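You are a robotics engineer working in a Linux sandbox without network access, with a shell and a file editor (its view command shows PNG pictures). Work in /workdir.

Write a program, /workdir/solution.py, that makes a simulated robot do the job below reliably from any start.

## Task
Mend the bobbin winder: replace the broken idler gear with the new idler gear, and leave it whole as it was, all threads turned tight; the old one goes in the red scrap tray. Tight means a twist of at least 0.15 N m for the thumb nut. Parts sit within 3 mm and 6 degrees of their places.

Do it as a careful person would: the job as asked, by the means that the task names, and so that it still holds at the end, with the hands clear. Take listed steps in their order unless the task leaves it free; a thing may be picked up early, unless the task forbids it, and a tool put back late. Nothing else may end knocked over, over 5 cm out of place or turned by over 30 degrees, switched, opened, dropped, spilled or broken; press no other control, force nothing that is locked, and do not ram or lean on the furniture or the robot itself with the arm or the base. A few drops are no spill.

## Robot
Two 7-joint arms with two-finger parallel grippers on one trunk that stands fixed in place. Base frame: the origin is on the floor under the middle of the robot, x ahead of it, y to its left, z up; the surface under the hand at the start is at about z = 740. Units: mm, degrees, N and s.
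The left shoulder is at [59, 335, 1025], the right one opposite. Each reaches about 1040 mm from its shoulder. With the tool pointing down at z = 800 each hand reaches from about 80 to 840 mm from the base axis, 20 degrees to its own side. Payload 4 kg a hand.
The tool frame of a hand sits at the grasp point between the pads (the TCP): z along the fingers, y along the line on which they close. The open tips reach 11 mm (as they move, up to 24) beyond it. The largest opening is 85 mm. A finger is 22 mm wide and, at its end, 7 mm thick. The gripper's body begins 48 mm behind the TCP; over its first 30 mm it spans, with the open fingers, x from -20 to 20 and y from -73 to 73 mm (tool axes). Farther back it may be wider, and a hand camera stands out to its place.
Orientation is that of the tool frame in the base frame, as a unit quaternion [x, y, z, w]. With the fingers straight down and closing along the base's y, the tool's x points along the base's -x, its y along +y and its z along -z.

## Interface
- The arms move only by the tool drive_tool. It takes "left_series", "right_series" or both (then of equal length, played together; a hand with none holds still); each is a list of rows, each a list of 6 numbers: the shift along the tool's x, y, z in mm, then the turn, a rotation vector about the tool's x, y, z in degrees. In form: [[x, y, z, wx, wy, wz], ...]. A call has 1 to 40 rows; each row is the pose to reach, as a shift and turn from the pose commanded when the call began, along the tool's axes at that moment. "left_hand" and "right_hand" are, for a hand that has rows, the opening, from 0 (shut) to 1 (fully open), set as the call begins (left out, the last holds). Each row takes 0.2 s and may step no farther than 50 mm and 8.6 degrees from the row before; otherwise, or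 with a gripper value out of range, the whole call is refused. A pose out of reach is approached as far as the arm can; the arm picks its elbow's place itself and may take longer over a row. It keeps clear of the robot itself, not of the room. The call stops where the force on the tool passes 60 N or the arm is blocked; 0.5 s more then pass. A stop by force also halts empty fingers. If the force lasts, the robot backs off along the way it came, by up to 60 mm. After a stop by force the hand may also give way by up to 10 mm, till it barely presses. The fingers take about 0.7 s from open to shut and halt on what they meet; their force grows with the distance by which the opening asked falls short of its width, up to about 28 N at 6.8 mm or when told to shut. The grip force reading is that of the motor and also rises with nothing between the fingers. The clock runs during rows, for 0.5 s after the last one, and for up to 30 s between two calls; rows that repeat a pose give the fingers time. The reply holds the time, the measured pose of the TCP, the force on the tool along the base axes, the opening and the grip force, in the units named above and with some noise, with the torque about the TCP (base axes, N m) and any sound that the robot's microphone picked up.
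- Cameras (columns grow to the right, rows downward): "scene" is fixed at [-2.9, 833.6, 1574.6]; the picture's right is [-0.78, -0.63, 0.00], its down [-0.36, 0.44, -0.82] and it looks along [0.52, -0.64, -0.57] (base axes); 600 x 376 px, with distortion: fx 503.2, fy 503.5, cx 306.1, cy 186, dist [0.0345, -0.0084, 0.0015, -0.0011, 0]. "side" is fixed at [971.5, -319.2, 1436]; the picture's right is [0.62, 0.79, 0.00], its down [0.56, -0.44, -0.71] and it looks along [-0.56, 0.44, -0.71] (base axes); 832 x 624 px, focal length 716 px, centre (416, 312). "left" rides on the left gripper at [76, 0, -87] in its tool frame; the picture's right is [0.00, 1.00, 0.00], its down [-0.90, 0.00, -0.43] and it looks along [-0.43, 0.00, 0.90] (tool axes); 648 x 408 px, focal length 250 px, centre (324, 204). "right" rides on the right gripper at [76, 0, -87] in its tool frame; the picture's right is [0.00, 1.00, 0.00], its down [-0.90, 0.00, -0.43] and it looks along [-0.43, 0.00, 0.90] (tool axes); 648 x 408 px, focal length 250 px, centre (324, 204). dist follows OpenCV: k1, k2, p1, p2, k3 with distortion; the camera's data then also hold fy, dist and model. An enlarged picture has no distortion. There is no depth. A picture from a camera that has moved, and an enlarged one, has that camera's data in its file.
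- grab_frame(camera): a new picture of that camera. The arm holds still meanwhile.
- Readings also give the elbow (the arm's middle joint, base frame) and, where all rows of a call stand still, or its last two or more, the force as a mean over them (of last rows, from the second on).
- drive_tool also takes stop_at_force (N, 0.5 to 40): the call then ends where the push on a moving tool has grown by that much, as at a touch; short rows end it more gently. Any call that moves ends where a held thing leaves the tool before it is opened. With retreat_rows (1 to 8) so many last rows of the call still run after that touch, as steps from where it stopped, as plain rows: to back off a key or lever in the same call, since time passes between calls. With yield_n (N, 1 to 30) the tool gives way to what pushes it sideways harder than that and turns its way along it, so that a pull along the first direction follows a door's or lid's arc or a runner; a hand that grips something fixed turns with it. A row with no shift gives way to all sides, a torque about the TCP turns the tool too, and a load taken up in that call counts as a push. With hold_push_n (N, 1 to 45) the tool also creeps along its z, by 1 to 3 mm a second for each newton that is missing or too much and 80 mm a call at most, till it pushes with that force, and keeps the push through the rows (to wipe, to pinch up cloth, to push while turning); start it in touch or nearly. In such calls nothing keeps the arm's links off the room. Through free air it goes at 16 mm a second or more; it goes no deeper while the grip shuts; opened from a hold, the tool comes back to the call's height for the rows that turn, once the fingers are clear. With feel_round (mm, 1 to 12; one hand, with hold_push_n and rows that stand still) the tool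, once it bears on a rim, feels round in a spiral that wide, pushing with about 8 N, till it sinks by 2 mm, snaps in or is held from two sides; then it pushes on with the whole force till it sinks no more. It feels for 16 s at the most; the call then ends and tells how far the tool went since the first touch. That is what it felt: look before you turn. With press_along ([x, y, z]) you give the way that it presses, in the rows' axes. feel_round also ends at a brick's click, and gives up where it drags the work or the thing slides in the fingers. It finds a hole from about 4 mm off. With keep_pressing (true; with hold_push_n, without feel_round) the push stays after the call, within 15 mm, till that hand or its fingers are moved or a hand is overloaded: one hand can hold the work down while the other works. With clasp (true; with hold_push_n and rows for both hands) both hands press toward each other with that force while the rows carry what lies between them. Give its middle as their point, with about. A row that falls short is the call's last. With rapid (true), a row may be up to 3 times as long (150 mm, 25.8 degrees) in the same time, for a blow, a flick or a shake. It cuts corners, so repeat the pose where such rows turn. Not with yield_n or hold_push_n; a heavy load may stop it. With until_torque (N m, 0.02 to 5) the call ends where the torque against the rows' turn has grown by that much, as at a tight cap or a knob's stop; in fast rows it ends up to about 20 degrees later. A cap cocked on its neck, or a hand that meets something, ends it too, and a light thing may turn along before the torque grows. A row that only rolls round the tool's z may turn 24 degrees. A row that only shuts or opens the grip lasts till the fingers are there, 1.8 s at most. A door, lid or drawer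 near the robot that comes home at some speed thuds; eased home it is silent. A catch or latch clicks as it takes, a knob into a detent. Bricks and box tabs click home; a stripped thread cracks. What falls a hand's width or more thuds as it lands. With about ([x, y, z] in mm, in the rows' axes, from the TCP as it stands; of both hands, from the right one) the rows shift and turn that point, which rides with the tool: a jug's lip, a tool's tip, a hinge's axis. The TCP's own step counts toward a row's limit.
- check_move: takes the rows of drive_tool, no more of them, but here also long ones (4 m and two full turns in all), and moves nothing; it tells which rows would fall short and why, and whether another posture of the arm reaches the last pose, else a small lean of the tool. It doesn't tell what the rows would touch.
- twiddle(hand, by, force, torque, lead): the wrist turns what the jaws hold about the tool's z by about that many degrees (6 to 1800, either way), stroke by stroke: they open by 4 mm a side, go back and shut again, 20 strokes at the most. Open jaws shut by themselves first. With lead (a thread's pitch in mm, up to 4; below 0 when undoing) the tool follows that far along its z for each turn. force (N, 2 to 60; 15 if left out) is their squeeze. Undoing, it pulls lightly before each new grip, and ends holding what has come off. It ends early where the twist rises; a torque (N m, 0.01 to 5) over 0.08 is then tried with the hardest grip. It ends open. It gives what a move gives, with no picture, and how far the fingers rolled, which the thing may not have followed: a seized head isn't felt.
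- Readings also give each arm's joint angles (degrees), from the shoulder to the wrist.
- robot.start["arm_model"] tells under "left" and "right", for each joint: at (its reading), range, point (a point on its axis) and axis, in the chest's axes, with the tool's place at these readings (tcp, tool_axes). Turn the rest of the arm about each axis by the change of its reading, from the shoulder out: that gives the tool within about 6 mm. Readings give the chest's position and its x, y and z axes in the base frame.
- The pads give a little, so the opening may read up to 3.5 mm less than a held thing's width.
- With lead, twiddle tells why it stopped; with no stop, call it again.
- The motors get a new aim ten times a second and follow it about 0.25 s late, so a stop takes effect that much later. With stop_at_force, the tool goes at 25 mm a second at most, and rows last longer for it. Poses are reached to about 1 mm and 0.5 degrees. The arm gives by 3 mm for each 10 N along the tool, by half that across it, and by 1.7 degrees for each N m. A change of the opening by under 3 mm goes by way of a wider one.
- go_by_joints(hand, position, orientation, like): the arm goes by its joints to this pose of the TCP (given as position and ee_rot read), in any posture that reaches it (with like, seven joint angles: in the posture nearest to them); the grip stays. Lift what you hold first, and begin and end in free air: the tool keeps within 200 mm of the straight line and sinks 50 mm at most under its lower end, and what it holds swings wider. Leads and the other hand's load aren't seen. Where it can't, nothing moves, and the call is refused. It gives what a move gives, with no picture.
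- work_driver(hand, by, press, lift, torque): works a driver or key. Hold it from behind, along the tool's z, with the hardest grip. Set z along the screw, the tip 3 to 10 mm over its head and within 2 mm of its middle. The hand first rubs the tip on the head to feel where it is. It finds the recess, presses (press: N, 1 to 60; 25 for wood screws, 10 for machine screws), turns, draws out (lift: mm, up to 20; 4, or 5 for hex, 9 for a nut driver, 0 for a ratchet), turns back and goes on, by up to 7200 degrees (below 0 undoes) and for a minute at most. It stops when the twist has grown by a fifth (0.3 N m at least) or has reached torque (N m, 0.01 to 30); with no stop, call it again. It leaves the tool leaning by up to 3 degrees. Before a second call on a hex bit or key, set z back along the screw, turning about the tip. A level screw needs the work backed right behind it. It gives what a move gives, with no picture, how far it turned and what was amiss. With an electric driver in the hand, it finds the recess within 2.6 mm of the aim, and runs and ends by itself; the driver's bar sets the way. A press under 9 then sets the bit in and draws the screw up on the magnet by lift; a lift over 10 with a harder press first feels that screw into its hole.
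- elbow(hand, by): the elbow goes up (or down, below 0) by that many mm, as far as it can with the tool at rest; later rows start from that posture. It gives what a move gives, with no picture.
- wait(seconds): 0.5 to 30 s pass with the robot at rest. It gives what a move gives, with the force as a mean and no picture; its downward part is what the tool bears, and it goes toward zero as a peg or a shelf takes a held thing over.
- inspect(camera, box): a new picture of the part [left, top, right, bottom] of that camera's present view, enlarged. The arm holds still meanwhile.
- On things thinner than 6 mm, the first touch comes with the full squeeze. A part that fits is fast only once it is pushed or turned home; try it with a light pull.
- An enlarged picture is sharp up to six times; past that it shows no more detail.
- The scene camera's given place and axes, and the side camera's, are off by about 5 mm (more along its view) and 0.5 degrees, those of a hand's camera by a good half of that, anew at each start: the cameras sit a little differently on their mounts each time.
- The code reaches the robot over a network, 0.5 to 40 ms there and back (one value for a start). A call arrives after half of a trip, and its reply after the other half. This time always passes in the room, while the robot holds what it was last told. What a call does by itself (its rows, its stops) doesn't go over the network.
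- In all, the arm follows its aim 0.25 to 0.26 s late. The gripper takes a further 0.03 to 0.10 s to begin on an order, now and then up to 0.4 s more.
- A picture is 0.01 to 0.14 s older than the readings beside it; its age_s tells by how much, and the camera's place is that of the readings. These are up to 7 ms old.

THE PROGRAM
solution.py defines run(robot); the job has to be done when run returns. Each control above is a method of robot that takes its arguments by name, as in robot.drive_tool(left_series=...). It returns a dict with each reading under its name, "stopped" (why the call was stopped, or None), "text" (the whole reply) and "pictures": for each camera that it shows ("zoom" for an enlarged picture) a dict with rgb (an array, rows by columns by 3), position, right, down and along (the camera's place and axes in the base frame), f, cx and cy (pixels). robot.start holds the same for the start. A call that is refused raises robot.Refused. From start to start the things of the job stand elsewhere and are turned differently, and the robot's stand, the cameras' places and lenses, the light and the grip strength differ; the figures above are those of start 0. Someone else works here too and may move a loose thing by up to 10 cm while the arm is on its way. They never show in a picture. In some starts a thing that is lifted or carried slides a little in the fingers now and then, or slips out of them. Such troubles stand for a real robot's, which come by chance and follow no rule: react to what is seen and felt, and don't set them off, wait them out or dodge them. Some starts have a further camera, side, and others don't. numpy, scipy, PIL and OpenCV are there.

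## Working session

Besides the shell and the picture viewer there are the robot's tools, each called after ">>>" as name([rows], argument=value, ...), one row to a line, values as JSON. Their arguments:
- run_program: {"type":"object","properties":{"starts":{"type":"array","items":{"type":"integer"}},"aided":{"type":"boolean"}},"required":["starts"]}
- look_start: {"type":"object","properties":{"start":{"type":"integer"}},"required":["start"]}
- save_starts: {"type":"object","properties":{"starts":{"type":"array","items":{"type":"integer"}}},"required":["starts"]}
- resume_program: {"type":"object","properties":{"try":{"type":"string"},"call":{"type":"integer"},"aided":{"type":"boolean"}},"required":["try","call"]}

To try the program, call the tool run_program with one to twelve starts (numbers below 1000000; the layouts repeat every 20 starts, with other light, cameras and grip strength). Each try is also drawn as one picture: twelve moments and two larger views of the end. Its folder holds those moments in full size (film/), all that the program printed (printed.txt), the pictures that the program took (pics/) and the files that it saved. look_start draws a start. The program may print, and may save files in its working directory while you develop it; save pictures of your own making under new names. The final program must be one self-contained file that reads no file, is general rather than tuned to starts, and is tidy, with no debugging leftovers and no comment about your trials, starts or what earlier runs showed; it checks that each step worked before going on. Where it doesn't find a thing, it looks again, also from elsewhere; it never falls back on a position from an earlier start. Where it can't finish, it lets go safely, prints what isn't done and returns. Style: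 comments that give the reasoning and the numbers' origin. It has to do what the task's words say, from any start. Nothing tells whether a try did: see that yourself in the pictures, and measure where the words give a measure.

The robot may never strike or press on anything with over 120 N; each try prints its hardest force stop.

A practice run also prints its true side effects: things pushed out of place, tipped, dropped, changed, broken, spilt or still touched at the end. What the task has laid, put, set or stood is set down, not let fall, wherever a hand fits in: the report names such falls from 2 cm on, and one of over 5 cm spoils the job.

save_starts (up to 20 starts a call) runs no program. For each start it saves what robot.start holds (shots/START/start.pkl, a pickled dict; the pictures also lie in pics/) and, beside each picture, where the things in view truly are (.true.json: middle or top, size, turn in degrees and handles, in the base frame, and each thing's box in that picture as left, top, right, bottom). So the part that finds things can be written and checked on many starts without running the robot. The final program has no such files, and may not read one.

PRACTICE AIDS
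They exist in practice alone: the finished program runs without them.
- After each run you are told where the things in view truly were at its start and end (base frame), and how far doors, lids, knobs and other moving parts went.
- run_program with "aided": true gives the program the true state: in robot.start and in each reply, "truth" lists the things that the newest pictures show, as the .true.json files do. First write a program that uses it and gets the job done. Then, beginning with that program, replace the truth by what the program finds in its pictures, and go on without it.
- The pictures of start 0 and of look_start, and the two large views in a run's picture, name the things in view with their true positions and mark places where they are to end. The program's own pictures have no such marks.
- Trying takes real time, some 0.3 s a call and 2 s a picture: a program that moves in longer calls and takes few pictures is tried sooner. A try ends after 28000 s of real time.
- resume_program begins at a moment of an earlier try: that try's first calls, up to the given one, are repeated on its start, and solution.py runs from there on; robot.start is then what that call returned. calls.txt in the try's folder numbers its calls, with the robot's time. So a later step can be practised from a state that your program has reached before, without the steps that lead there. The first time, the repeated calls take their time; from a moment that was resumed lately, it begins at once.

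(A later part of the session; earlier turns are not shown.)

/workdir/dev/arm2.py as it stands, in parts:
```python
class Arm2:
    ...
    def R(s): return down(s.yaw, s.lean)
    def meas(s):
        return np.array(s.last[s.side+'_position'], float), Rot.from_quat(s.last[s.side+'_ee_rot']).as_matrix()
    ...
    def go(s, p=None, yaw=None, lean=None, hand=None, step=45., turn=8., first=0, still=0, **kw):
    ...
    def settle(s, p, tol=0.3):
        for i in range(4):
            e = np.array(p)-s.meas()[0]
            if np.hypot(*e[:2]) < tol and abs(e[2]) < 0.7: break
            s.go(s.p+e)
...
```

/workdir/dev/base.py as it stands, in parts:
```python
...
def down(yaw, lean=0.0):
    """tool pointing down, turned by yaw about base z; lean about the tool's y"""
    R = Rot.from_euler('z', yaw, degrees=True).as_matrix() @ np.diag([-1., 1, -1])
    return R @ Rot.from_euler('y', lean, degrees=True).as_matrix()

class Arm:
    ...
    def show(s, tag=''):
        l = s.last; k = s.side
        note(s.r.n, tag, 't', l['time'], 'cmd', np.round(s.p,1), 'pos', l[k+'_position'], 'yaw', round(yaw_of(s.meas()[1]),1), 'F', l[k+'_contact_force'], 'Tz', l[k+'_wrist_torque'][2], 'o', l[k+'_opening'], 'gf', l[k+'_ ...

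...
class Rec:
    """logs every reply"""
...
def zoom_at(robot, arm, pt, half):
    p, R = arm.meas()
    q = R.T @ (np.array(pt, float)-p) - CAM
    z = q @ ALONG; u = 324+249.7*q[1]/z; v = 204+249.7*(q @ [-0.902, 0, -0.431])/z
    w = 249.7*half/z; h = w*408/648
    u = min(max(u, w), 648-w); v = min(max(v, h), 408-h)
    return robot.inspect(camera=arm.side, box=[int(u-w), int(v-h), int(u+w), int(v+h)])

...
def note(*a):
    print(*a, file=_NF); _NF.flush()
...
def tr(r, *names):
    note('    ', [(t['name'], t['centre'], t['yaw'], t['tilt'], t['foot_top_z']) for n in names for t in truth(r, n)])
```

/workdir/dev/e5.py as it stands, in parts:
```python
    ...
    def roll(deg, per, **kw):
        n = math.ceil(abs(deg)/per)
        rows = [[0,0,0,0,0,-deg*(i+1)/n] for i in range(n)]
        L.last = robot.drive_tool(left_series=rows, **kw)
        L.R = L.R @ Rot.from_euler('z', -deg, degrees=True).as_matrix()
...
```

View /workdir/v/m.jpg

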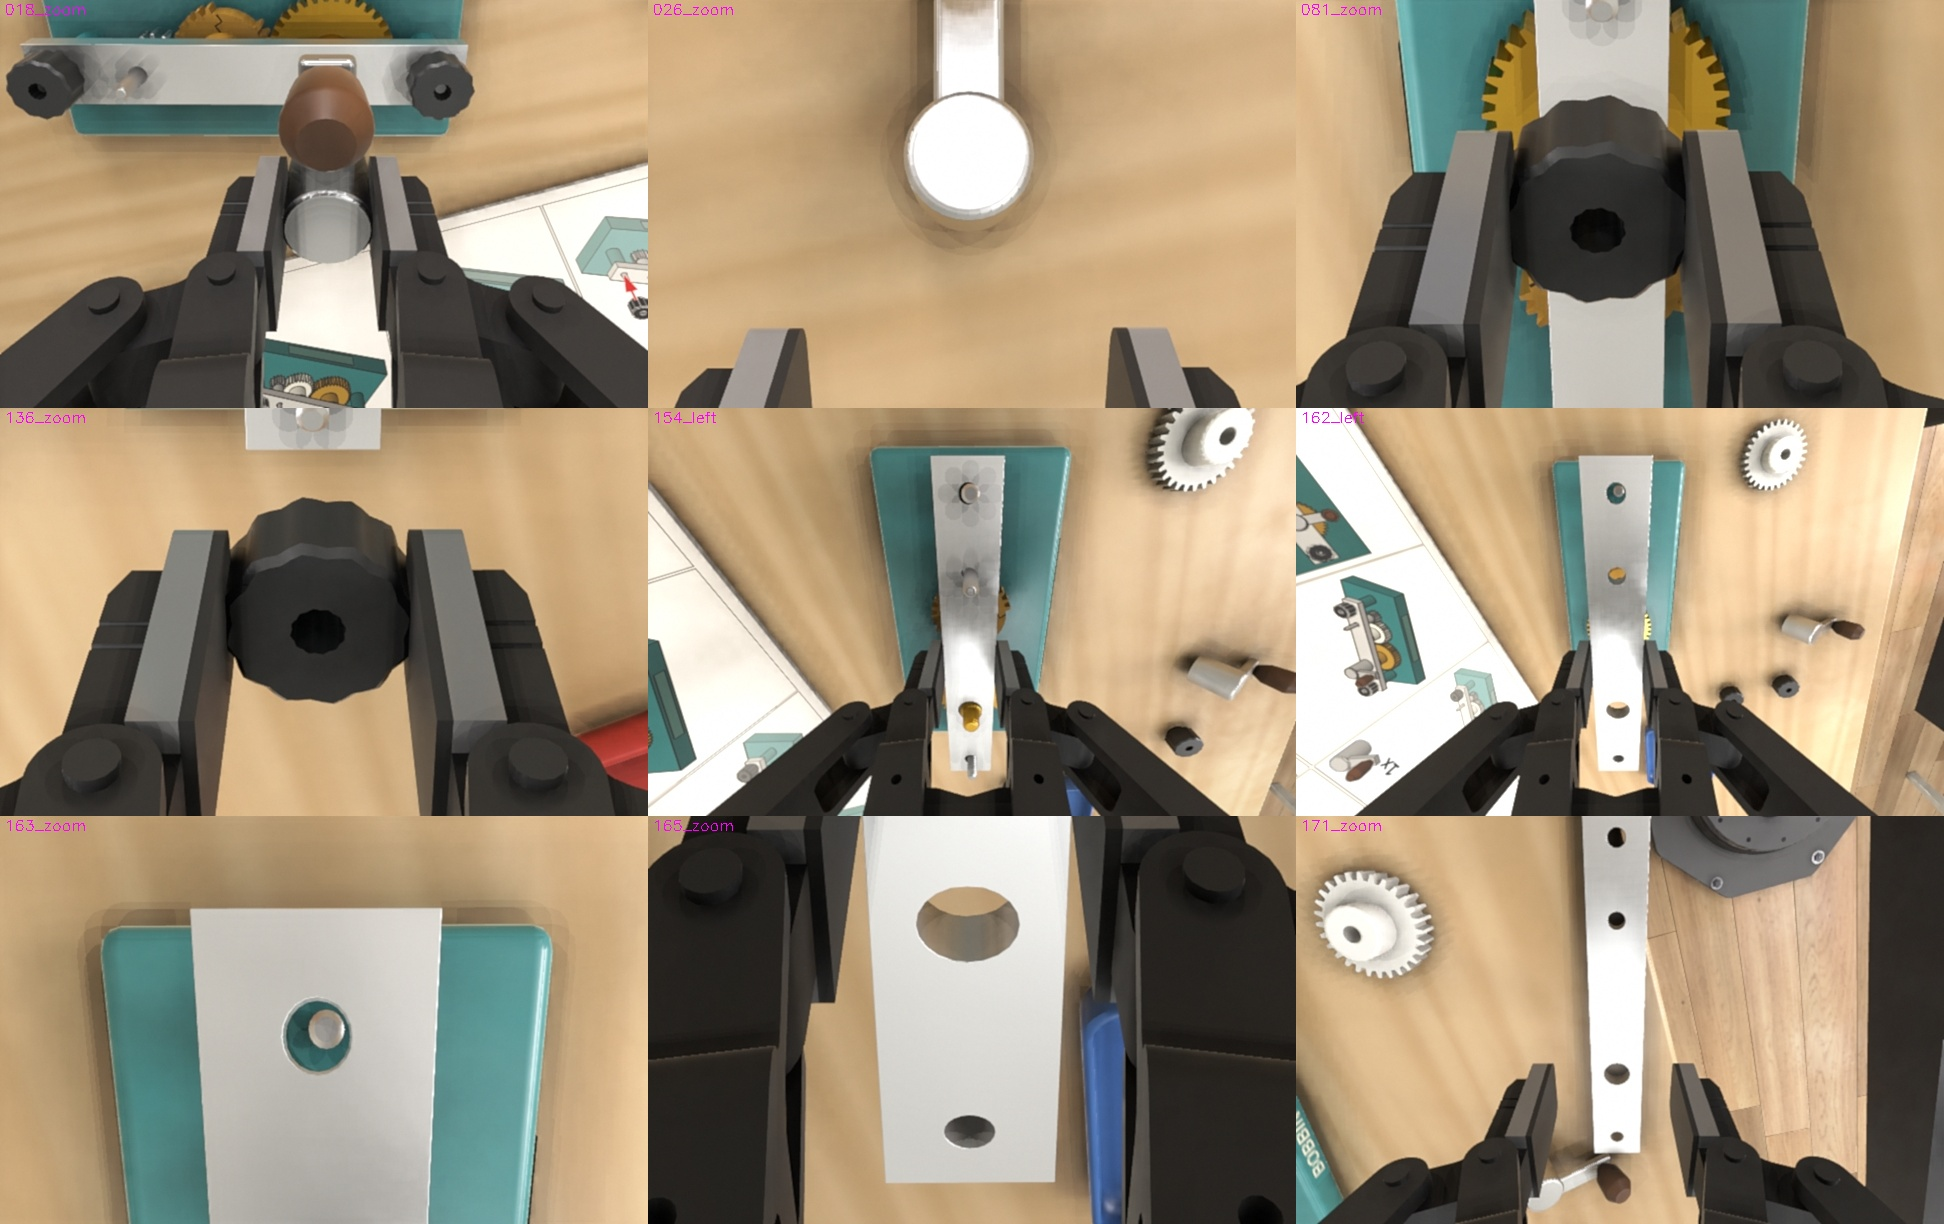

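View /workdir/v/m2.jpg

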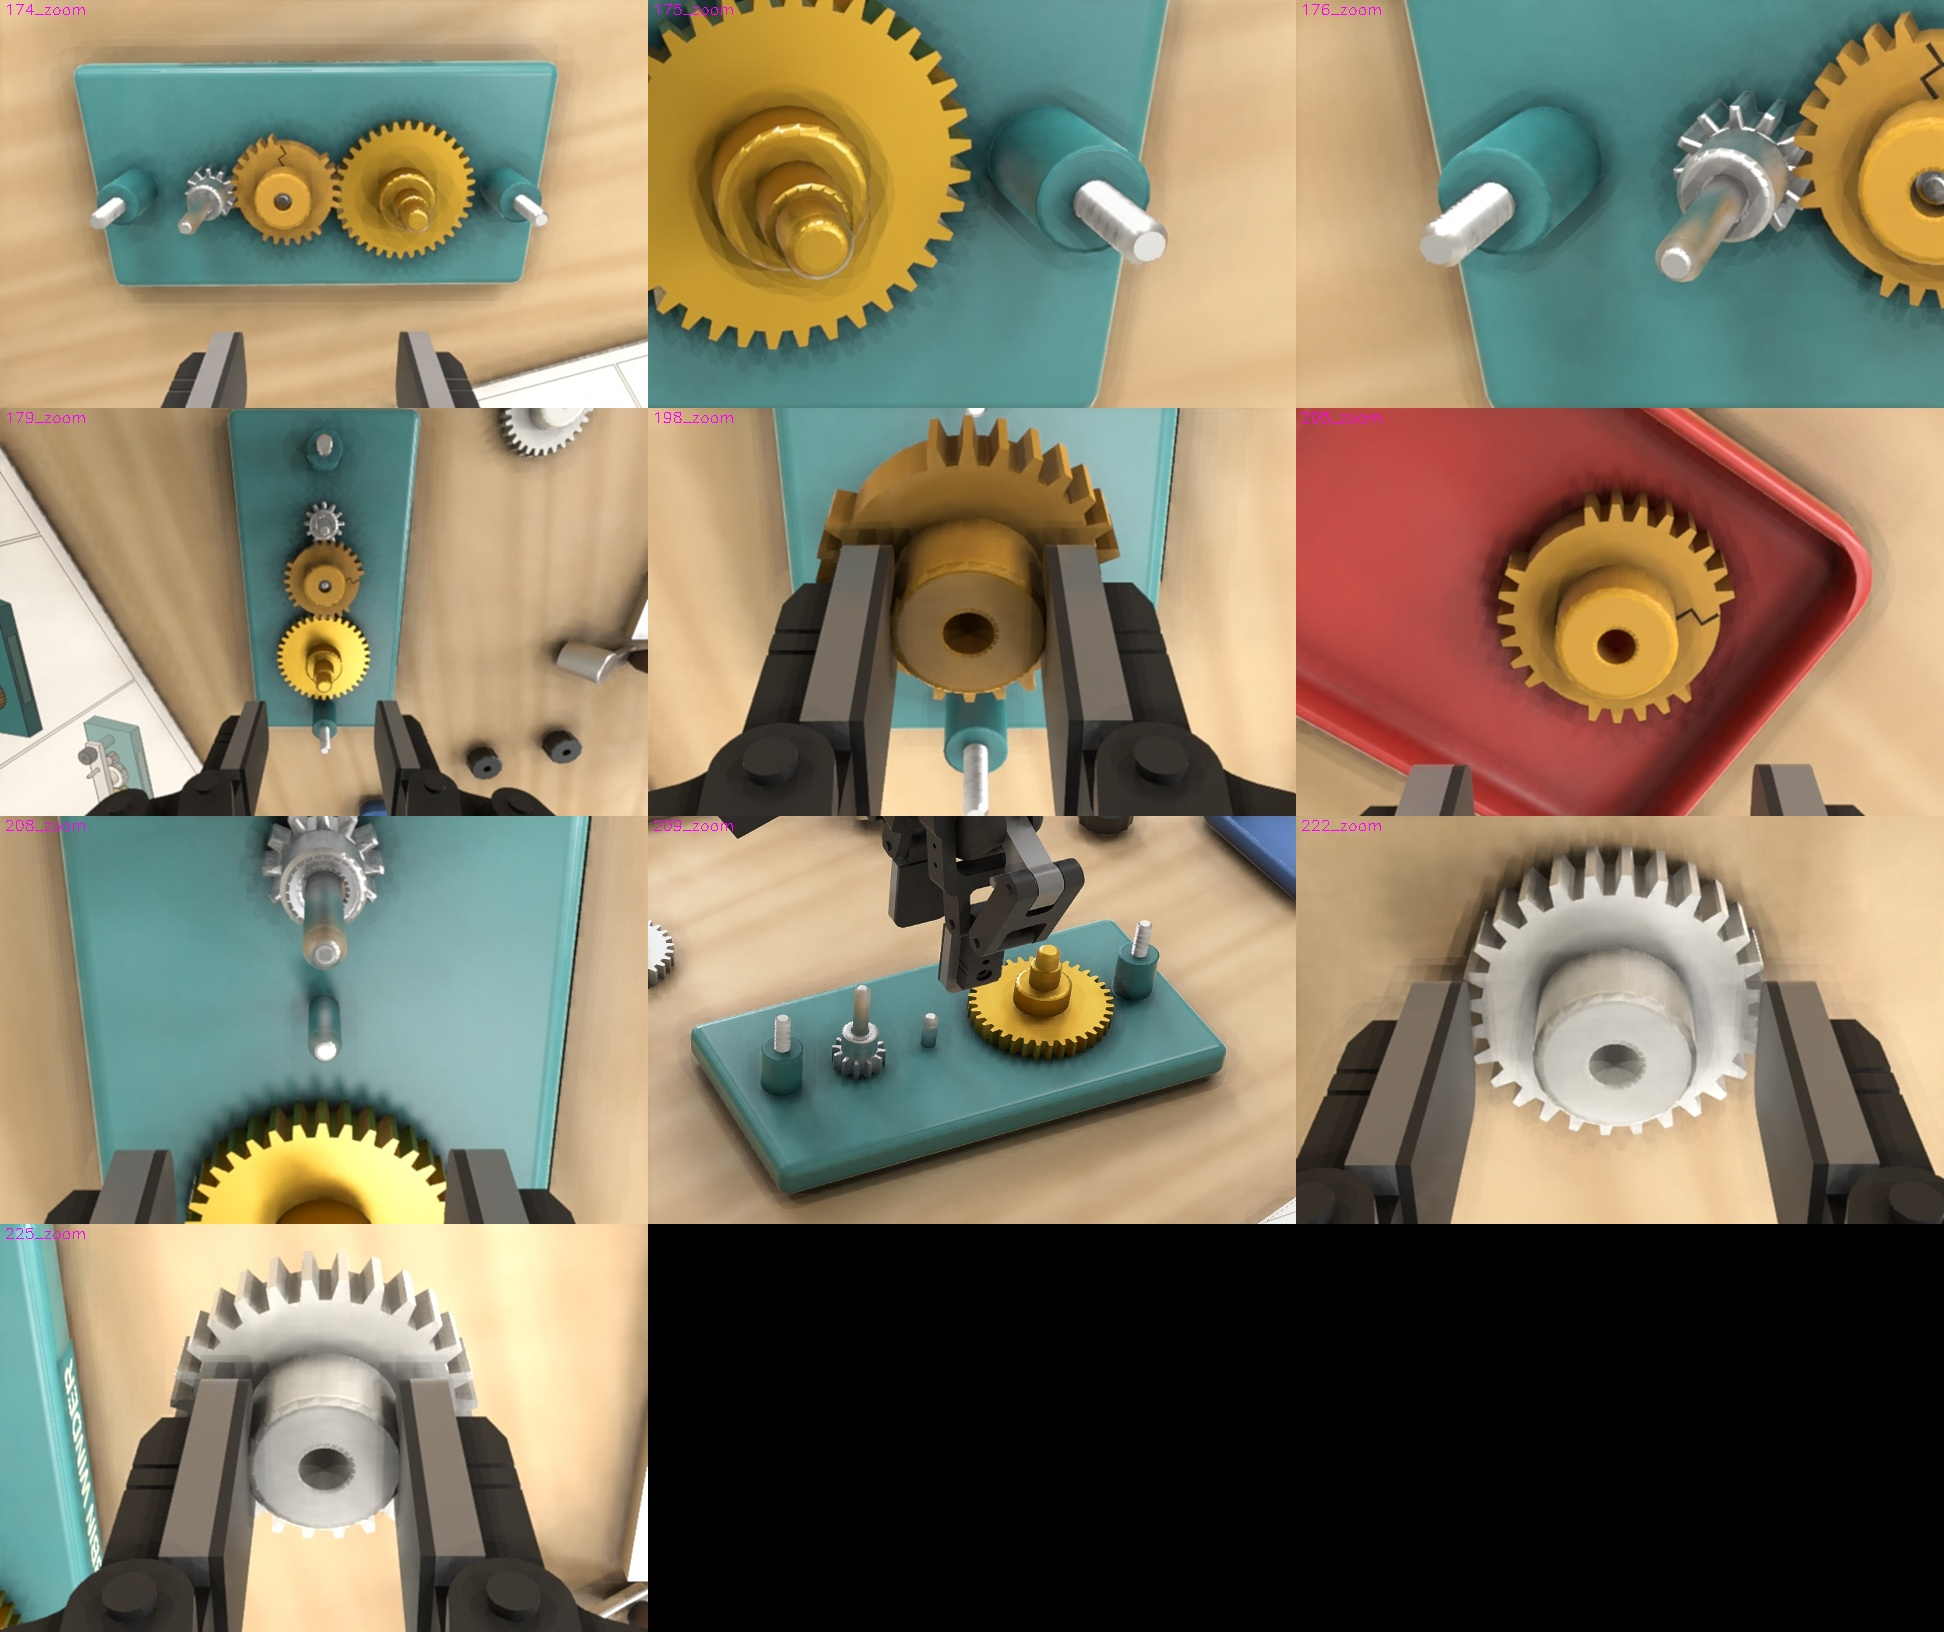

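```bash
cd /workdir; cat > dev/vis0.py <<'EOF'
"""dev tool: bundle adjustment of outlines with free dimensions"""
import json, glob, math, numpy as np, cv2
from scipy.spatial.transform import Rotation as Rot
from scipy.optimize import least_squares
def load(path):
    c=json.load(open(path+'.json')); c['rgb']=cv2.imread(path+'.png')[:,:,::-1].copy(); c['name']=path; return c
def Rz(d): return Rot.from_euler('z',d,degrees=True).as_matrix()
class V:
    def __init__(s,pic):
        s.pic=pic; s.img=cv2.GaussianBlur(pic['rgb'].astype(np.float32),(0,0),0.7)
        U,_,Vt=np.linalg.svd(np.array([pic['right'],pic['down'],pic['along']]).T); s.C0=U@Vt; s.p0=np.array(pic['position'],float)
        s.f=pic['f']; s.c=np.array([pic['cx'],pic['cy']])-0.5
    def proj(s,P,m):
        C=s.C0@Rot.from_rotvec(m[3:6],degrees=True).as_matrix(); q=(P-s.p0-s.C0@m[:3])@C
        return s.c+s.f*(1+(m[6] if len(m)>6 else 0))*q[:,:2]/q[:,2:], q[:,2]
def ring(r,z,u=0,v=0,n=48,ph=0):
    a=np.arange(n)*2*np.pi/n+ph; return np.c_[u+r*np.cos(a),v+r*np.sin(a),np.full(n,z)]
def lathe(prof,u=0,v=0,n=48,ph=0): return np.vstack([ring(r,z,u,v,n,ph) for r,z in prof])
def rbox(a,b,z0,z1,r):
    P=[]
    for sx in (1,-1):
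      for sy in (1,-1):
        for z,sz in ((z0+r,-1),(z1-r,1)):
          for el in np.radians([0,22.5,45,67.5,90]):
            for az in np.radians([0,30,60,90]):
                P.append([sx*(a-r+r*np.cos(el)*np.cos(az)),sy*(b-r+r*np.cos(el)*np.sin(az)),z+sz*r*np.sin(el)])
    return np.array(P)
def outline(uv,step):
    h=cv2.convexHull(uv.astype(np.float32),returnPoints=False)[:,0]; i,j=h,np.roll(h,-1)
    d=uv[j]-uv[i]; L=np.hypot(*d.T); cum=np.r_[0,np.cumsum(L)]; s=np.arange(step/2,cum[-1],step)
    k=np.searchsorted(cum,s)-1; t=(s-cum[k])/L[k]; n=np.c_[d[k,1],-d[k,0]]/L[k,None]
    return i[k],j[k],t,n
CH={'teal':(-1,1,0),'dark':(-.33,-.33,-.33),'light':(.33,.33,.33),'grey':(-.5,-.5,1),'any':None,'red':(1,0,0),'brass':(1,0,-1),'brown':(1,-1,0)}
def search(v,uv,n,rng,ch,thr):
    o=np.arange(-rng-2,rng+2.01,0.5); tn=np.c_[-n[:,1],n[:,0]]; prof=0
    for k in (-1.5,0,1.5):
        g=(uv+k*tn)[:,None]+o[None,:,None]*n[:,None]; prof=prof+cv2.remap(v.img,g[...,0].astype(np.float32),g[...,1].astype(np.float32),cv2.INTER_LINEAR,borderMode=cv2.BORDER_REPLICATE)/3
    d=prof[:,:-4]-prof[:,4:]; s=np.linalg.norm(d,axis=2)/1.73 if CH[ch] is None else d@np.array(CH[ch]); oo=o[2:-2]
    pk=(s[:,1:-1]>=s[:,:-2])&(s[:,1:-1]>s[:,2:]); w=np.where(pk,s[:,1:-1]*np.exp(-.5*(oo[1:-1]/rng)**2),0); k=w.argmax(1)+1; r=np.arange(len(k))
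    a,b,c=s[r,k-1],s[r,k],s[r,k+1]; off=oo[k]+.25*(a-c)/np.minimum(a-2*b+c,-1e-6)
    H,W=v.img.shape[:2]; ok=(w.max(1)>thr)&(uv[:,0]>3)&(uv[:,0]<W-4)&(uv[:,1]>3)&(uv[:,1]<H-4)
    return off,ok
def ba(views,model,x,free,ranges,prior={},out=None,step=5,verbose=True):
    """model(x, vi) -> list of (name, points, channel, [occluder points])"""
    x=dict(x); M=lambda x:np.array([x.get(k,0.) for k in ('tx','ty','tz','rx','ry','rz','df')])
    x0=dict(x)
    for rng in ranges:
        obs=[]
        for vi,v in enumerate(views):
            for pi,(name,P,ch,occ) in enumerate(model(x,vi)):
                uv,z=v.proj(P,M(x))
                if z.min()<10: continue
                i,j,t,n=outline(uv,step)
                if not len(i): continue
                t=t*z[i]/(t*z[i]+(1-t)*z[j]); S=P[i]*(1-t[:,None])+P[j]*t[:,None]; q,zz=v.proj(S,M(x)); sc=zz/v.f
                off,ok=search(v,q,n,max(1.5,rng/np.median(sc)),ch,4)
                for O in occ:
                    hull=cv2.convexHull(v.proj(O,M(x))[0].astype(np.float32))
                    ok&=np.array([cv2.pointPolygonTest(hull,(float(a),float(b)),True)<-3 for a,b in q])
                if ok.any(): obs.append((vi,pi,name,i[ok],j[ok],t[ok],n[ok],(q+off[:,None]*n)[ok],sc[ok]))
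        def res(p,split=False):
            y=dict(x); y.update(zip(free,p)); ms={}; r=[]
            for vi,pi,name,i,j,t,n,m,sc in obs:
                if vi not in ms: ms[vi]=model(y,vi)
                P=ms[vi][pi][1]; r.append(((views[vi].proj(P[i]*(1-t[:,None])+P[j]*t[:,None],M(y))[0]-m)*n).sum(1)*sc)
            if split: return r
            return np.concatenate(r+[[(y[k]-x0.get(k,0))/prior.get(k,10)*0.1 for k in free]])
        o=least_squares(res,[x.get(k,0.) for k in free],loss='cauchy',f_scale=max(rng/4,0.1),max_nfev=8,diff_step=None)
        x.update(zip(free,o.x))
    rs=res(o.x,True)
    if verbose:
        print({k:round(float(x[k]),2 if k!='df' else 4) for k in free})
        st={}
        for ob,r in zip(obs,rs): st.setdefault(ob[2],[]).append(r)
        print('  ',{k:(len(np.concatenate(r)),round(float(np.median(np.concatenate(r))),2),round(float(np.median(abs(np.concatenate(r)))),2)) for k,r in st.items()})
    if out:
        ims=[]
        for vi,v in enumerate(views):
            im=v.pic['rgb'][:,:,::-1].copy()
            for ob,r in zip(obs,rs):
                if ob[0]==vi:
                    for m,e,n,sc in zip(ob[7],r,ob[6],ob[8]):
                        cv2.circle(im,tuple(np.round((m+n*e/sc)*16).astype(int).tolist()),14,(0,255,0) if abs(e)<.15 else (255,0,0) if e>0 else (0,0,255),-1,cv2.LINE_AA,4)
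            ims.append(cv2.resize(im,(648,408)))
        c=min(3,len(ims))
        while len(ims)%c: ims.append(ims[0]*0)
        cv2.imwrite(out,np.vstack([np.hstack(ims[r:r+c]) for r in range(0,len(ims),c)]))
    return x
EOF
cat > dev/ba1.py <<'EOF'
import sys; sys.path.insert(0,'dev')
from vis0 import *
names=sorted(glob.glob('runs/004_start0/pics/*zoom.json'))[:9]
views=[V(load(n[:-5])) for n in names]
def model(x,vi):
    T=lambda P:P@Rz(x['th']).T+[x['x'],x['y'],x['z']]
    plate=np.array([[x['pu']+a*x['pa'],b*x['pb'],54.] for a in(1,-1) for b in (1,-1)]); pfull=np.vstack([plate,plate-[0,0,8]])
    nuts=[lathe([(x['nr'],54),(x['nr'],x['nz']-x['nc']),(x['nr']-x['nc'],x['nz'])],u,n=12) for u in (x['ua'],x['ub'])]
    hub=lathe([(11,56),(11,82)],-35); knob=lathe([(9,75),(9,103)],-35,-36); arm=np.array([[-35+a,b,z] for a in (-7,7) for b in (0,-45) for z in (76,82)])
    occ=[T(o) for o in nuts+[hub,knob,arm]]
    L=[('bed',T(rbox(x['a'],x['b'],x['z0'],x['z1'],x['r'])),'teal',occ+[T(pfull)]),('plate',T(plate),'any',occ)]
    for nt,u in zip(nuts,(x['ua'],x['ub'])):
        L+=[('nut',T(nt),'dark',occ[2:]),('hole',T(ring(x['hr'],x['nz'],u,n=12)),'any',[])]
    return L
x=dict(x=548.8,y=115.1,z=740,th=-105.3,a=95,b=48,z0=1,z1=21,r=3,pu=-1,pa=88,pb=13,ua=-77,ub=75,nr=12,nz=70,nc=.8,hr=3.3)
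cam=['tx','ty','tz','rx','ry','rz']; pr=dict(tx=3,ty=3,tz=3,rx=.4,ry=.4,rz=.4,df=.01)
x=ba(views,model,x,['x','y','th']+cam,[6,4,2],pr)
x=ba(views,model,x,['x','y','th','a','b','z0','z1','r','pu','pa','pb','ua','ub','nr','nz','nc','hr']+cam,[1.5,1,.6,.5],pr,out='v/m.jpg')
x=ba(views,model,x,['x','y','th','a','b','z0','z1','r','pu','pa','pb','ua','ub','nr','nz','nc','hr','df']+cam,[.6,.5],pr)
EOF
time python3 dev/ba1.py
```

```text
{'x': 548.79, 'y': 115.48, 'th': -105.76, 'tx': 1.39, 'ty': -1.2, 'tz': -0.1, 'rx': 0.18, 'ry': -0.03, 'rz': 0.36}
   {'bed': (1281, 0.18, 0.18), 'plate': (1073, -0.11, 0.14), 'nut': (1002, -0.29, 0.43), 'hole': (236, 0.0, 0.24)}
{'x': 548.77, 'y': 115.45, 'th': -104.99, 'a': 88.55, 'b': 44.73, 'z0': 15.2, 'z1': 23.94, 'r': 4.55, 'pu': -0.91, 'pa': 82.16, 'pb': 12.21, 'ua': -71.92, 'ub': 70.07, 'nr': 11.42, 'nz': 68.79, 'nc': 0.95, 'hr': 3.17, 'tx': 0.5, 'ty': -3.48, 'tz': 13.83, 'rx': 0.18, 'ry': 0.33, 'rz': -0.34}
   {'bed': (1253, 0.0, 0.07), 'plate': (1018, 0.01, 0.05), 'nut': (887, 0.0, 0.13), 'hole': (237, -0.0, 0.07)}
{'x': 548.76, 'y': 115.45, 'th': -104.98, 'a': 88.23, 'b': 44.54, 'z0': 15.42, 'z1': 24.06, 'r': 4.49, 'pu': -0.9, 'pa': 81.9, 'pb': 12.17, 'ua': -71.69, 'ub': 69.85, 'nr': 11.39, 'nz': 68.74, 'nc': 0.95, 'hr': 3.16, 'df': 0.0006, 'tx': 0.5, 'ty': -3.55, 'tz': 14.33, 'rx': 0.18, 'ry': 0.34, 'rz': -0.35}
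   {'bed': (1254, -0.0, 0.06), 'plate': (1016, 0.01, 0.05), 'nut': (889, 0.0, 0.13), 'hole': (237, -0.0, 0.07)}
real	0m20.460s
user	0m22.485s
sys	0m0.166s
```

View /workdir/v/m.jpg

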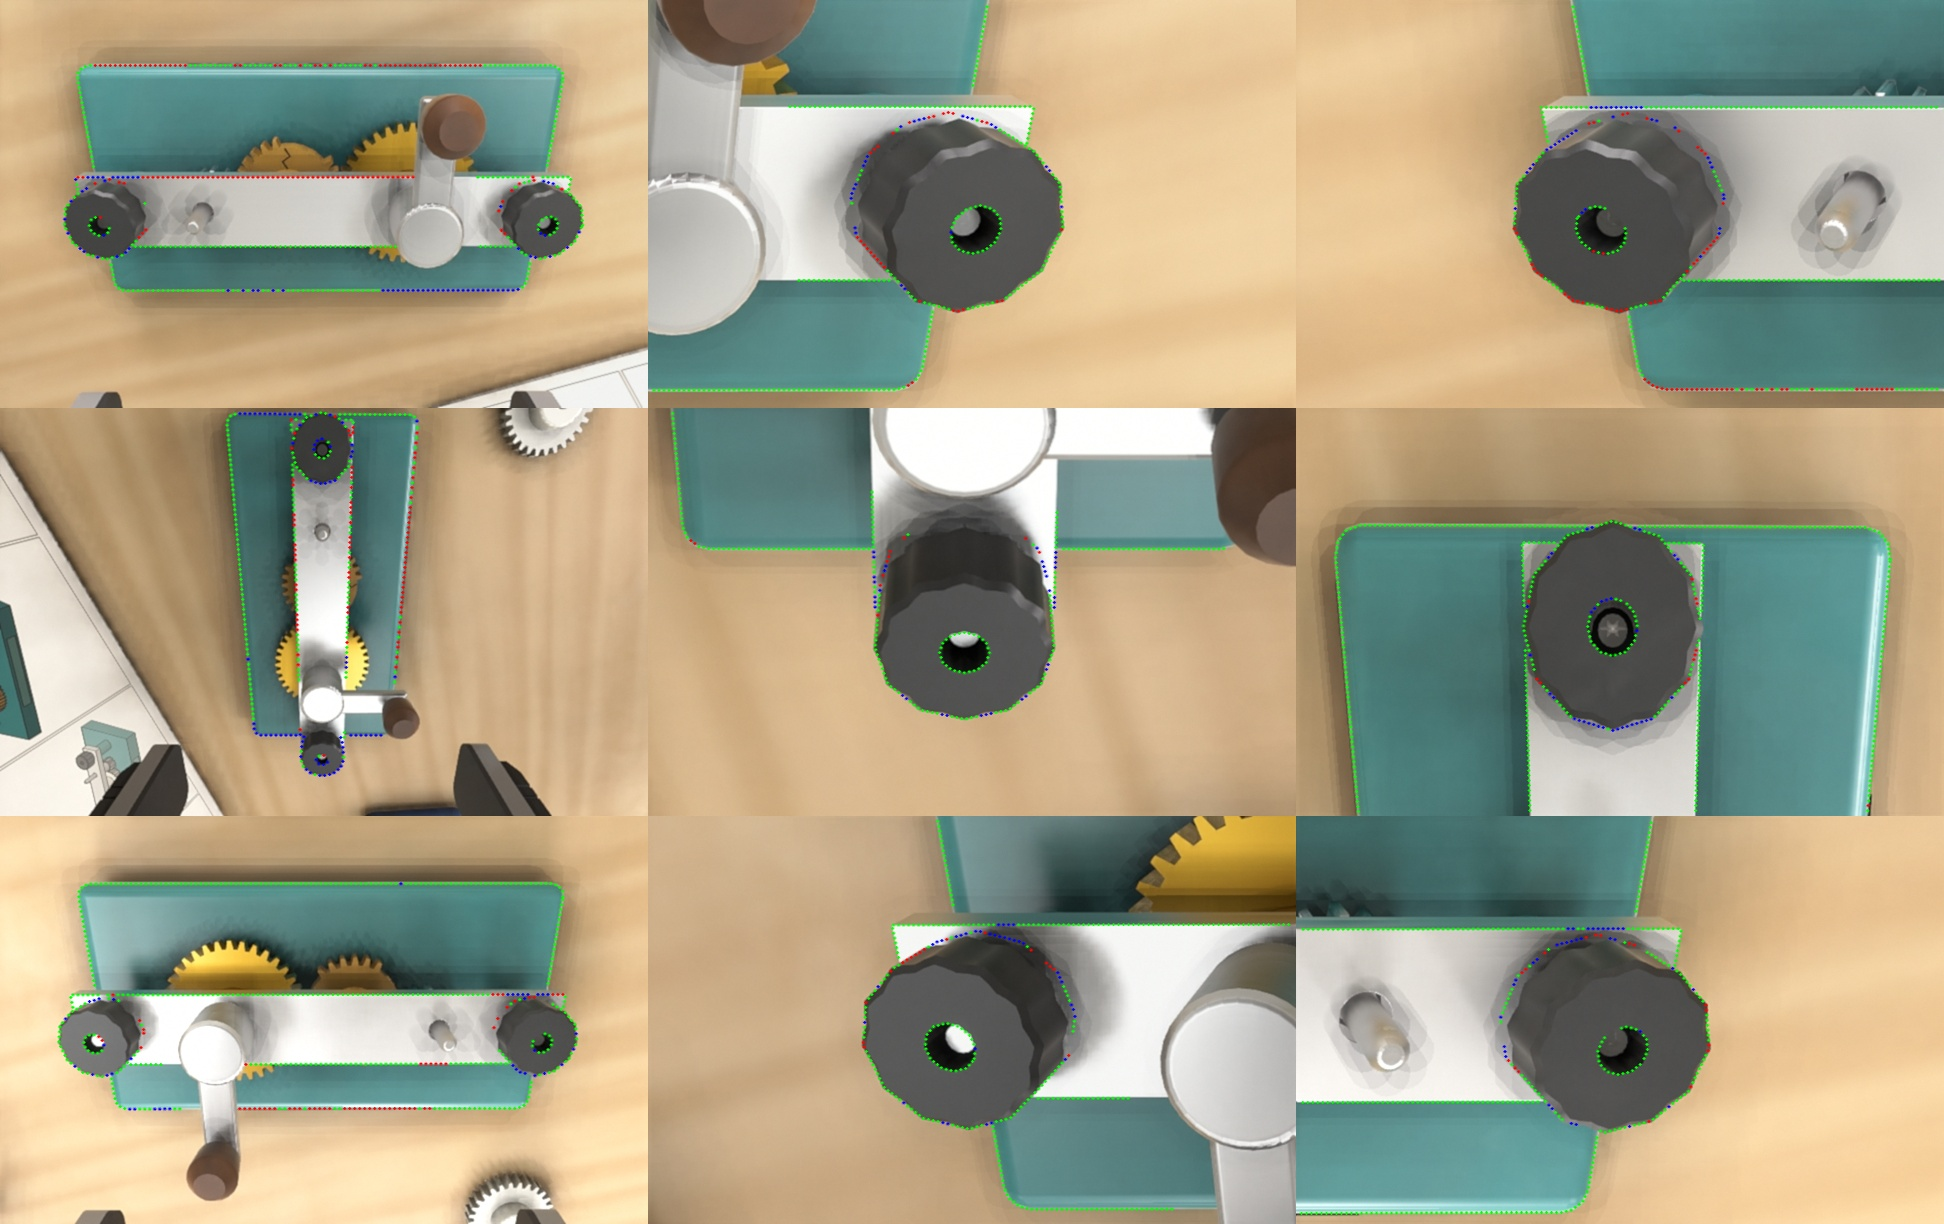

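```bash
cd /workdir; cat > dev/ba1.py <<'EOF'
import sys; sys.path.insert(0,'dev')
from vis0 import *
names=[n[:-5] for n in sorted(glob.glob('runs/004_start0/pics/*zoom.json'))[:10]]+['runs/002_start0/pics/'+k for k in ('012_zoom','009_left','007_left','000_left')]+[n[:-5] for n in sorted(glob.glob('runs/006_start0/pics/*zoom.json'))[3:]]
views=[V(load(n)) for n in names]
def fingers(v,w):
    a=np.radians(25.5); N=np.array([[0,1,0],[-np.cos(a),0,-np.sin(a)],[-np.sin(a),0,np.cos(a)]]).T; R=v.C0@N.T; p=v.p0-R@[76.2,0,-87]
    return [np.array([[x,s*y,z] for x in (-14,14) for y,z in ((w/2-3,27),(w/2+12,27),(w/2-3,-20),(w/2+45,-20))])@R.T+p for s in (1,-1)]
FG=[fingers(v,85 if i<9 or 9<i<14 else 36) for i,v in enumerate(views)]
def model(x,vi):
    T=lambda P:P@Rz(x['th']).T+[x['x'],x['y'],x['z']]
    plate=np.array([[x['pu']+a*x['pa'],b*x['pb'],54.] for a in(1,-1) for b in (1,-1)]); pfull=np.vstack([plate,plate-[0,0,8]])
    nuts=[lathe([(x['nr']-x['nc'],x['nb']),(x['nr'],x['nb']+x['nc']),(x['nr'],x['nz']-x['nc']),(x['nr']-x['nc'],x['nz'])],u,n=12) for u in (x['ua'],x['ub'])]
    hub=lathe([(11,56),(11,82)],-35); knob=lathe([(9,75),(9,103)],-35,-36); arm=np.array([[-35+a,b,z] for a in (-7,7) for b in (0,-45) for z in (76,82)])
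    occ=[T(o) for o in nuts+[hub,knob,arm]]+FG[vi]
    L=[('bed',T(rbox(x['a'],x['b'],x['z0'],x['z1'],x['r'])),'teal',occ+[T(pfull)]),('plate',T(plate),'any',occ)]
    for nt,u in zip(nuts,(x['ua'],x['ub'])):
        L+=[('nut',T(nt),'dark',occ[2:]),('hole',T(ring(x['hr'],x['nz'],u,n=12)),'any',FG[vi])]
    return L
x=dict(x=548.8,y=115.1,z=740,th=-105.3,a=95,b=48,z0=1,z1=21,r=4,pu=-1,pa=88,pb=13,ua=-77,ub=75,nr=12.2,nz=70,nb=56,nc=.8,hr=3.3)
cam=['tx','ty','tz','rx','ry','rz']; pr=dict(tx=3,ty=3,tz=3,rx=.4,ry=.4,rz=.4,df=.01)
x=ba(views,model,x,['x','y','th']+cam,[6,4,2],pr,step=8)
x=ba(views,model,x,['x','y','z','th','a','b','z0','z1','r','pa','pb','nr','nz','nb','nc','hr']+cam,[1.5,1,.6,.5],pr,step=8)
x=ba(views,model,x,['x','y','z','th','a','b','z0','z1','r','pu','pa','pb','ua','ub','nr','nz','nb','nc','hr','df']+cam,[.6,.5],pr,step=8,out='v/m.jpg')
for v in views:
    y=ba([v],lambda x,vi,k=views.index(v):model(x,k),x,['x','y'],[.6,.4],verbose=False,step=8); print(v.pic['name'][5:],round(y['x']-x['x'],2),round(y['y']-x['y'],2))
EOF
time python3 dev/ba1.py
```

```text
{'x': 548.78, 'y': 115.5, 'th': -105.54, 'tx': 1.12, 'ty': -1.13, 'tz': 0.39, 'rx': 0.25, 'ry': 0.09, 'rz': 0.16}
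   {'bed': (1314, 0.09, 0.13), 'plate': (1347, -0.09, 0.14), 'nut': (1257, 0.01, 0.22), 'hole': (289, -0.04, 0.16)}
{'x': 548.78, 'y': 115.5, 'z': 740.5, 'th': -105.57, 'a': 94.66, 'b': 47.72, 'z0': 2.85, 'z1': 21.99, 'r': 4.59, 'pa': 87.87, 'pb': 13.06, 'nr': 12.23, 'nz': 70.01, 'nb': 56.82, 'nc': 1.12, 'hr': 3.4, 'tx': 1.18, 'ty': -1.29, 'tz': 0.21, 'rx': 0.14, 'ry': 0.07, 'rz': 0.18}
   {'bed': (1282, 0.01, 0.1), 'plate': (1347, 0.0, 0.08), 'nut': (1142, 0.0, 0.12), 'hole': (295, 0.0, 0.08)}
{'x': 548.78, 'y': 115.48, 'z': 740.33, 'th': -105.56, 'a': 94.64, 'b': 47.72, 'z0': 2.6, 'z1': 21.92, 'r': 4.63, 'pu': -1.02, 'pa': 87.82, 'pb': 13.05, 'ua': -76.87, 'ub': 74.9, 'nr': 12.22, 'nz': 70.02, 'nb': 56.86, 'nc': 1.13, 'hr': 3.39, 'df': -0.0015, 'tx': 1.14, 'ty': -1.22, 'tz': 0.85, 'rx': 0.19, 'ry': 0.08, 'rz': 0.17}
   {'bed': (1287, -0.0, 0.09), 'plate': (1342, 0.0, 0.08), 'nut': (1142, 0.0, 0.12), 'hole': (296, -0.0, 0.07)}
004_start0/pics/003_zoom -0.08 0.11
004_start0/pics/004_zoom 0.07 0.07
004_start0/pics/005_zoom 0.1 -0.01
004_start0/pics/008_zoom 0.05 0.03
004_start0/pics/009_zoom 0.07 0.06
004_start0/pics/010_zoom -0.01 -0.01
004_start0/pics/012_zoom -0.04 -0.01
004_start0/pics/013_zoom 0.02 -0.01
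004_start0/pics/014_zoom 0.04 -0.05
004_start0/pics/018_zoom -0.08 -0.18
002_start0/pics/012_zoom -0.32 -0.08
002_start0/pics/009_left 0.12 -0.14
002_start0/pics/007_left -0.01 -0.07
002_start0/pics/000_left -0.03 -0.12
006_start0/pics/023_zoom -0.01 0.11
006_start0/pics/025_zoom 0.13 -0.08
006_start0/pics/028_zoom -0.03 0.02
006_start0/pics/031_zoom -0.1 -0.04
006_start0/pics/033_zoom 0.03 -0.0
006_start0/pics/036_zoom -0.1 0.07
real	0m58.681s
user	1m0.966s
sys	0m0.215s
```

```bash
cd /workdir; cat >> dev/vis0.py <<'EOF'
_a=np.radians(25.5); NC=np.array([[0,1,0],[-np.cos(_a),0,-np.sin(_a)],[-np.sin(_a),0,np.cos(_a)]]).T
def toolpose(v):
    R=v.C0@NC.T; return R, v.p0-R@[76.2,0,-87]
def fingers(v,w):
    R,p=toolpose(v)
    return [np.array([[x,s*y,z] for x in (-11.5,11.5) for y,z in ((w/2-.3,24.5),(w/2+12,24.5),(w/2-.3,-20),(w/2+25,-20))])@R.T+p for s in (1,-1)]
M0=dict(tx=1.18,ty=-1.29,tz=.3,rx=.15,ry=.07,rz=.18)
EOF
cat > dev/ba2.py <<'EOF'
import sys; sys.path.insert(0,'dev')
from vis0 import *
views=[V(load('runs/007_start0/pics/%03d_zoom'%k)) for k in (174,175,176,179,180,181,183,184,185)]
FG=[fingers(v,40) for v in views]
def model(x,vi):
    T=lambda P:P@Rz(x['th']).T+[x['x'],x['y'],x['z']]
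    studs=[T(lathe([(x['sr'],46),(x['sr'],x['sz']-x['sc']),(x['sr']-x['sc'],x['sz'])],u,n=16)) for u in (-77,75)]
    posts=[T(lathe([(x['pr'],22),(x['pr'],46)],u,n=24)) for u in (-77,75)]
    sp=T(lathe([(x['kr'],44),(x['kr'],x['kz']-1),(x['kr']-1,x['kz'])],x['ku'],n=16))
    L=[('bed',T(rbox(94.66,47.72,2.8,22,4.6)),'teal',FG[vi]+studs+posts)]
    L+=[('stud',s,'red',FG[vi]) for s in studs]+[('spindle',sp,'red',FG[vi])]
    L+=[('bore',T(ring(x['br'],x['gz'],x['gu'],x['gv'])),'dark',FG[vi]),('hub',T(lathe([(x['hr'],32),(x['hr'],x['gz']-x['hc']),(x['hr']-x['hc'],x['gz'])],x['gu'],x['gv'])),'any',FG[vi])]
    return L
x=dict(M0,x=547.4,y=114.2,z=740.5,th=-105.3,sr=3,sz=66,sc=1,pr=9,kr=3,kz=72,ku=43,br=3.5,gz=44,gu=13,gv=0,hr=11,hc=1)
x=ba(views,model,x,['x','y','th'],[3,2,1],step=6)
x=ba(views,model,x,['x','y','z','th','sr','sz','sc','kr','kz','ku','br','gz','gu','gv','hr','hc'],[1,.6,.5],step=5,out='v/m.jpg')
views=[V(load('runs/007_start0/pics/208_zoom'))]; FG=[fingers(v,36) for v in views]
m2=lambda x,vi: model(x,vi)[:1]+model(x,vi)[3:4]+[('pintop',ring(x['pr'],x['pz'],13)@Rz(x['th']).T+[x['x'],x['y'],x['z']],'red',[])]
y=ba(views,m2,dict(x,pr=2,pz=38),['x','y','th','pr','pz'],[2,1,.5],step=3,out='v/m2.jpg')
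# plate in hand
views=[V(load('runs/007_start0/pics/'+k)) for k in ('162_left','163_zoom','164_zoom','165_zoom')]; FG=[fingers(v,26) for v in views]; R,p=toolpose(views[0])
def m3(x,vi):
    T=lambda P:(P@Rot.from_euler('xyz',[x['a'],x['b'],x['c']],degrees=True).as_matrix().T*[1,-1,-1]+[x['x'],x['y'],x['z']])@R.T+p
    L=[('top',T(np.array([[a*x['pa'],b*x['pb'],0] for a in (1,-1) for b in (1,-1)])),'any',FG[vi])]
    return L+[('h%d'%k,T(ring(x['r%d'%k],0,x['u%d'%k])),'any',FG[vi]) for k in range(4)]
x=dict(M0,x=0,y=0,z=17,a=0,b=0,c=0,pa=88,pb=13,r0=3.7,r1=6,r2=3.7,r3=3.7,u0=-76,u1=-34,u2=44,u3=76)
x=ba(views,m3,x,['x','y','z','b','c'],[3,2,1])
x=ba(views,m3,x,['x','y','z','b','c','pb','r0','r1','r2','r3','u0','u1','u2','u3'],[1,.6,.4],out='v/m3.jpg')
# gear and nut in hand
for k,w in (('225_zoom',22),('198_zoom',22),('222_zoom',40)):
  views=[V(load('runs/007_start0/pics/'+k))]; FG=[fingers(v,w) for v in views]; R,p=toolpose(views[0])
  def m4(x,vi):
    T=lambda P:(P*[1,-1,-1]+[x['x'],x['y'],x['z']])@R.T+p
    return [('bore',T(ring(x['br'],0)),'dark',[])]
  x=ba(views,m4,dict(M0,x=0,y=0,z=p[2]-762.3 if w==40 else 15,br=3.5),['x','y','br'],[2,1,.5],step=3); print(p)
EOF
time python3 dev/ba2.py
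```

```text
{'x': 547.06, 'y': 114.43, 'th': -105.28}
   {'bed': (947, -0.02, 0.11), 'stud': (316, 0.09, 0.19), 'spindle': (154, 0.09, 0.35), 'bore': (49, 0.04, 0.12), 'hub': (159, 0.09, 0.19)}
{'x': 547.07, 'y': 114.42, 'z': 740.6, 'th': -105.28, 'sr': 2.96, 'sz': 65.71, 'sc': 1.29, 'kr': 3.02, 'kz': 71.32, 'ku': 42.76, 'br': 3.4, 'gz': 44.36, 'gu': 13.0, 'gv': 0.01, 'hr': 10.79, 'hc': 0.32}
   {'bed': (1139, 0.02, 0.11), 'stud': (362, 0.01, 0.16), 'spindle': (156, 0.01, 0.2), 'bore': (58, -0.0, 0.07), 'hub': (187, 0.01, 0.07)}
{'x': 547.17, 'y': 114.95, 'th': -105.24, 'pr': 1.82, 'pz': 39.55}
   {'bed': (207, 0.0, 0.03), 'spindle': (52, 0.11, 0.17), 'pintop': (21, 0.0, 0.04)}
{'x': 1.29, 'y': 0.05, 'z': 16.81, 'b': -0.23, 'c': 0.06}
   {'top': (632, 0.01, 0.03), 'h0': (32, -0.03, 0.04), 'h1': (62, -0.61, 0.61), 'h2': (52, -0.1, 0.14), 'h3': (58, 0.22, 0.23)}
{'x': 1.22, 'y': 0.06, 'z': 16.64, 'b': -0.36, 'c': 0.06, 'pb': 12.97, 'r0': 3.72, 'r1': 6.76, 'r2': 3.81, 'r3': 3.47, 'u0': -75.88, 'u1': -33.7, 'u2': 44.28, 'u3': 76.09}
   {'top': (632, 0.0, 0.02), 'h0': (32, 0.01, 0.03), 'h1': (69, 0.0, 0.03), 'h2': (51, -0.0, 0.02), 'h3': (54, 0.01, 0.06)}
{'x': 0.62, 'y': 0.09, 'br': 3.44}
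   {'bore': (50, 0.0, 0.02)}
[408.78522929  51.10871653 878.88826076]
{'x': 0.76, 'y': 0.05, 'br': 3.43}
   {'bore': (49, 0.0, 0.02)}
[544.7395768  102.10437691 873.06620385]
{'x': -0.14, 'y': 0.27, 'br': 3.62}
   {'bore': (52, 0.0, 0.09)}
[409.99210899  50.62066618 778.09995593]
real	0m14.895s
user	0m14.803s
sys	0m0.196s
```

```bash
cd /workdir; cat > dev/e7.py <<'EOF'
POSE = (547.15+.3, 114.7-.3, -105.25)
def W(u, v, z):
    c, s = math.cos(math.radians(POSE[2])), math.sin(math.radians(POSE[2]))
    return np.array([POSE[0]+c*u-s*v, POSE[1]+s*u+c*v, z])
UP = np.array([0, 0, 1.])
def run(robot):
    robot = Rec(robot)
    th = -105.32
    L = Arm2(robot, 'left', th+180); L.p = np.array([545.36, 102.59, 850])
    side = lambda: robot.inspect(camera='side', box=[390, 270, 580, 420])
    def at(p, yaw=None, hand=None, over=25, lean=None):
        L.go([p[0], p[1], 880], yaw, lean, hand=hand); L.go(p+over*UP)
        L.go(p, step=10); L.settle(p)
    p = W(13-.62, 0, 820); L.go(p); L.settle(p); L.show('over pin')
    L.go(L.p-24*UP, step=3, stop_at_force=5); L.show('down'); tr(L.last, 'idler gear', 'drive gear', 'spindle gear'); side()
    for i in range(4):
        if L.meas()[0][2] < 801: break
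        L.go(None, L.yaw+8, turn=2, hold_push_n=5); L.p[2] = L.meas()[0][2]; L.show('turn'); tr(L.last, 'idler gear', 'drive gear', 'spindle gear')
    L.go(L.p-4*UP, step=2, stop_at_force=10); L.show('home'); tr(L.last, 'idler gear', 'drive gear', 'spindle gear')
    L.go(hand=32); L.go(L.p+50*UP); tr(L.last, 'idler gear', 'drive gear', 'spindle gear')
    zoom_at(robot, L, W(13,0,770), 45); side()
    at(np.array([320.2, 119.5, 764.8]), th+180, 38); L.go(hand=0); L.show('plate')
    L.go(L.p+110*UP)
    p = W(-1-1.22, 0, 841); L.go(p+35*UP); robot.grab_frame(camera='left'); L.go(p); L.settle(p); L.show('over studs'); tr(L.last, 'bridge plate')
    zoom_at(robot, L, W(75,0,824), 35)
    L.go(L.p-34*UP, step=3, stop_at_force=6); L.show('down'); tr(L.last, 'bridge plate', 'bobbin winder bed'); side()
    L.go(hand=38); L.go(L.p+60*UP); tr(L.last, 'bridge plate')
    for u, xy in ((-77, [401, 279.6]), (75, [460.3, 279.7])):
        y0 = th+180
        at(np.array(xy+[770.5]), y0+180, 36); L.go(hand=0); L.show('nut')
        L.go(L.p+110*UP)
        p = W(u, 0, 839); L.go(p+30*UP); L.go(p); L.settle(p); L.show('over stud'); tr(L.last, 'thumb nut')
        zoom_at(robot, L, L.p-18*UP, 40)
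        L.go(L.p-14*UP, step=2, stop_at_force=4); L.show('down'); tr(L.last, 'thumb nut'); side()
        for i in range(16):
            L.go(L.p-0.5*UP, y0, hand=0, first=1, turn=8 if i in (0, 10, 11, 12, 13, 14, 15) else 23, rapid=i not in (0, 10, 11, 12, 13, 14, 15), until_torque=0.1); L.show('stroke')
            if i in (0, 1, 2, 10, 11, 12): tr(L.last, 'thumb nut')
            if L.last['stopped']: break
            L.go(None, y0+180, hand=30, first=1, turn=23)
        for i in range(5):
            L.go(None, L.yaw-3, still=3); L.show('tighten'); note(L.last['left_wrist_torque']); tr(L.last, 'thumb nut', 'bobbin winder bed')
            if abs(L.last['left_wrist_torque'][2]) > 0.3: break
        L.go(hand=31); L.go(L.p+50*UP); side()
    yaw = th+90
    p = np.array([399.2, 200.2, 771.9]) + 18*down(yaw)[:,0]
    L.go(p+110*UP, yaw, -32, hand=36); L.go(p-35*down(yaw,-32)[:,2]); zoom_at(robot, L, p, 60); L.go(p, step=10); L.settle(p); L.go(hand=0); L.show('crank'); zoom_at(robot, L, p, 60)
    L.go(L.p+110*UP); L.go(None, yaw, 0); zoom_at(robot, L, L.p, 60); tr(L.last, 'crank')
    p = W(-35, 0, 839); L.go(p+40*UP); L.go(p); L.settle(p); L.show('over shaft'); tr(L.last, 'crank')
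    for i in range(3):
        L.go(L.p-(14 if i == 0 else 5)*UP, step=2, stop_at_force=6); L.show('press'); tr(L.last, 'crank', 'drive gear')
    L.go(L.p-3*UP, still=3); L.show('press'); tr(L.last, 'crank', 'drive gear')
    L.go(hand=36); L.go(L.p+70*UP); side()
EOF
cat dev/base.py dev/arm2.py dev/e7.py > solution.py
```

```text
(no output)
```

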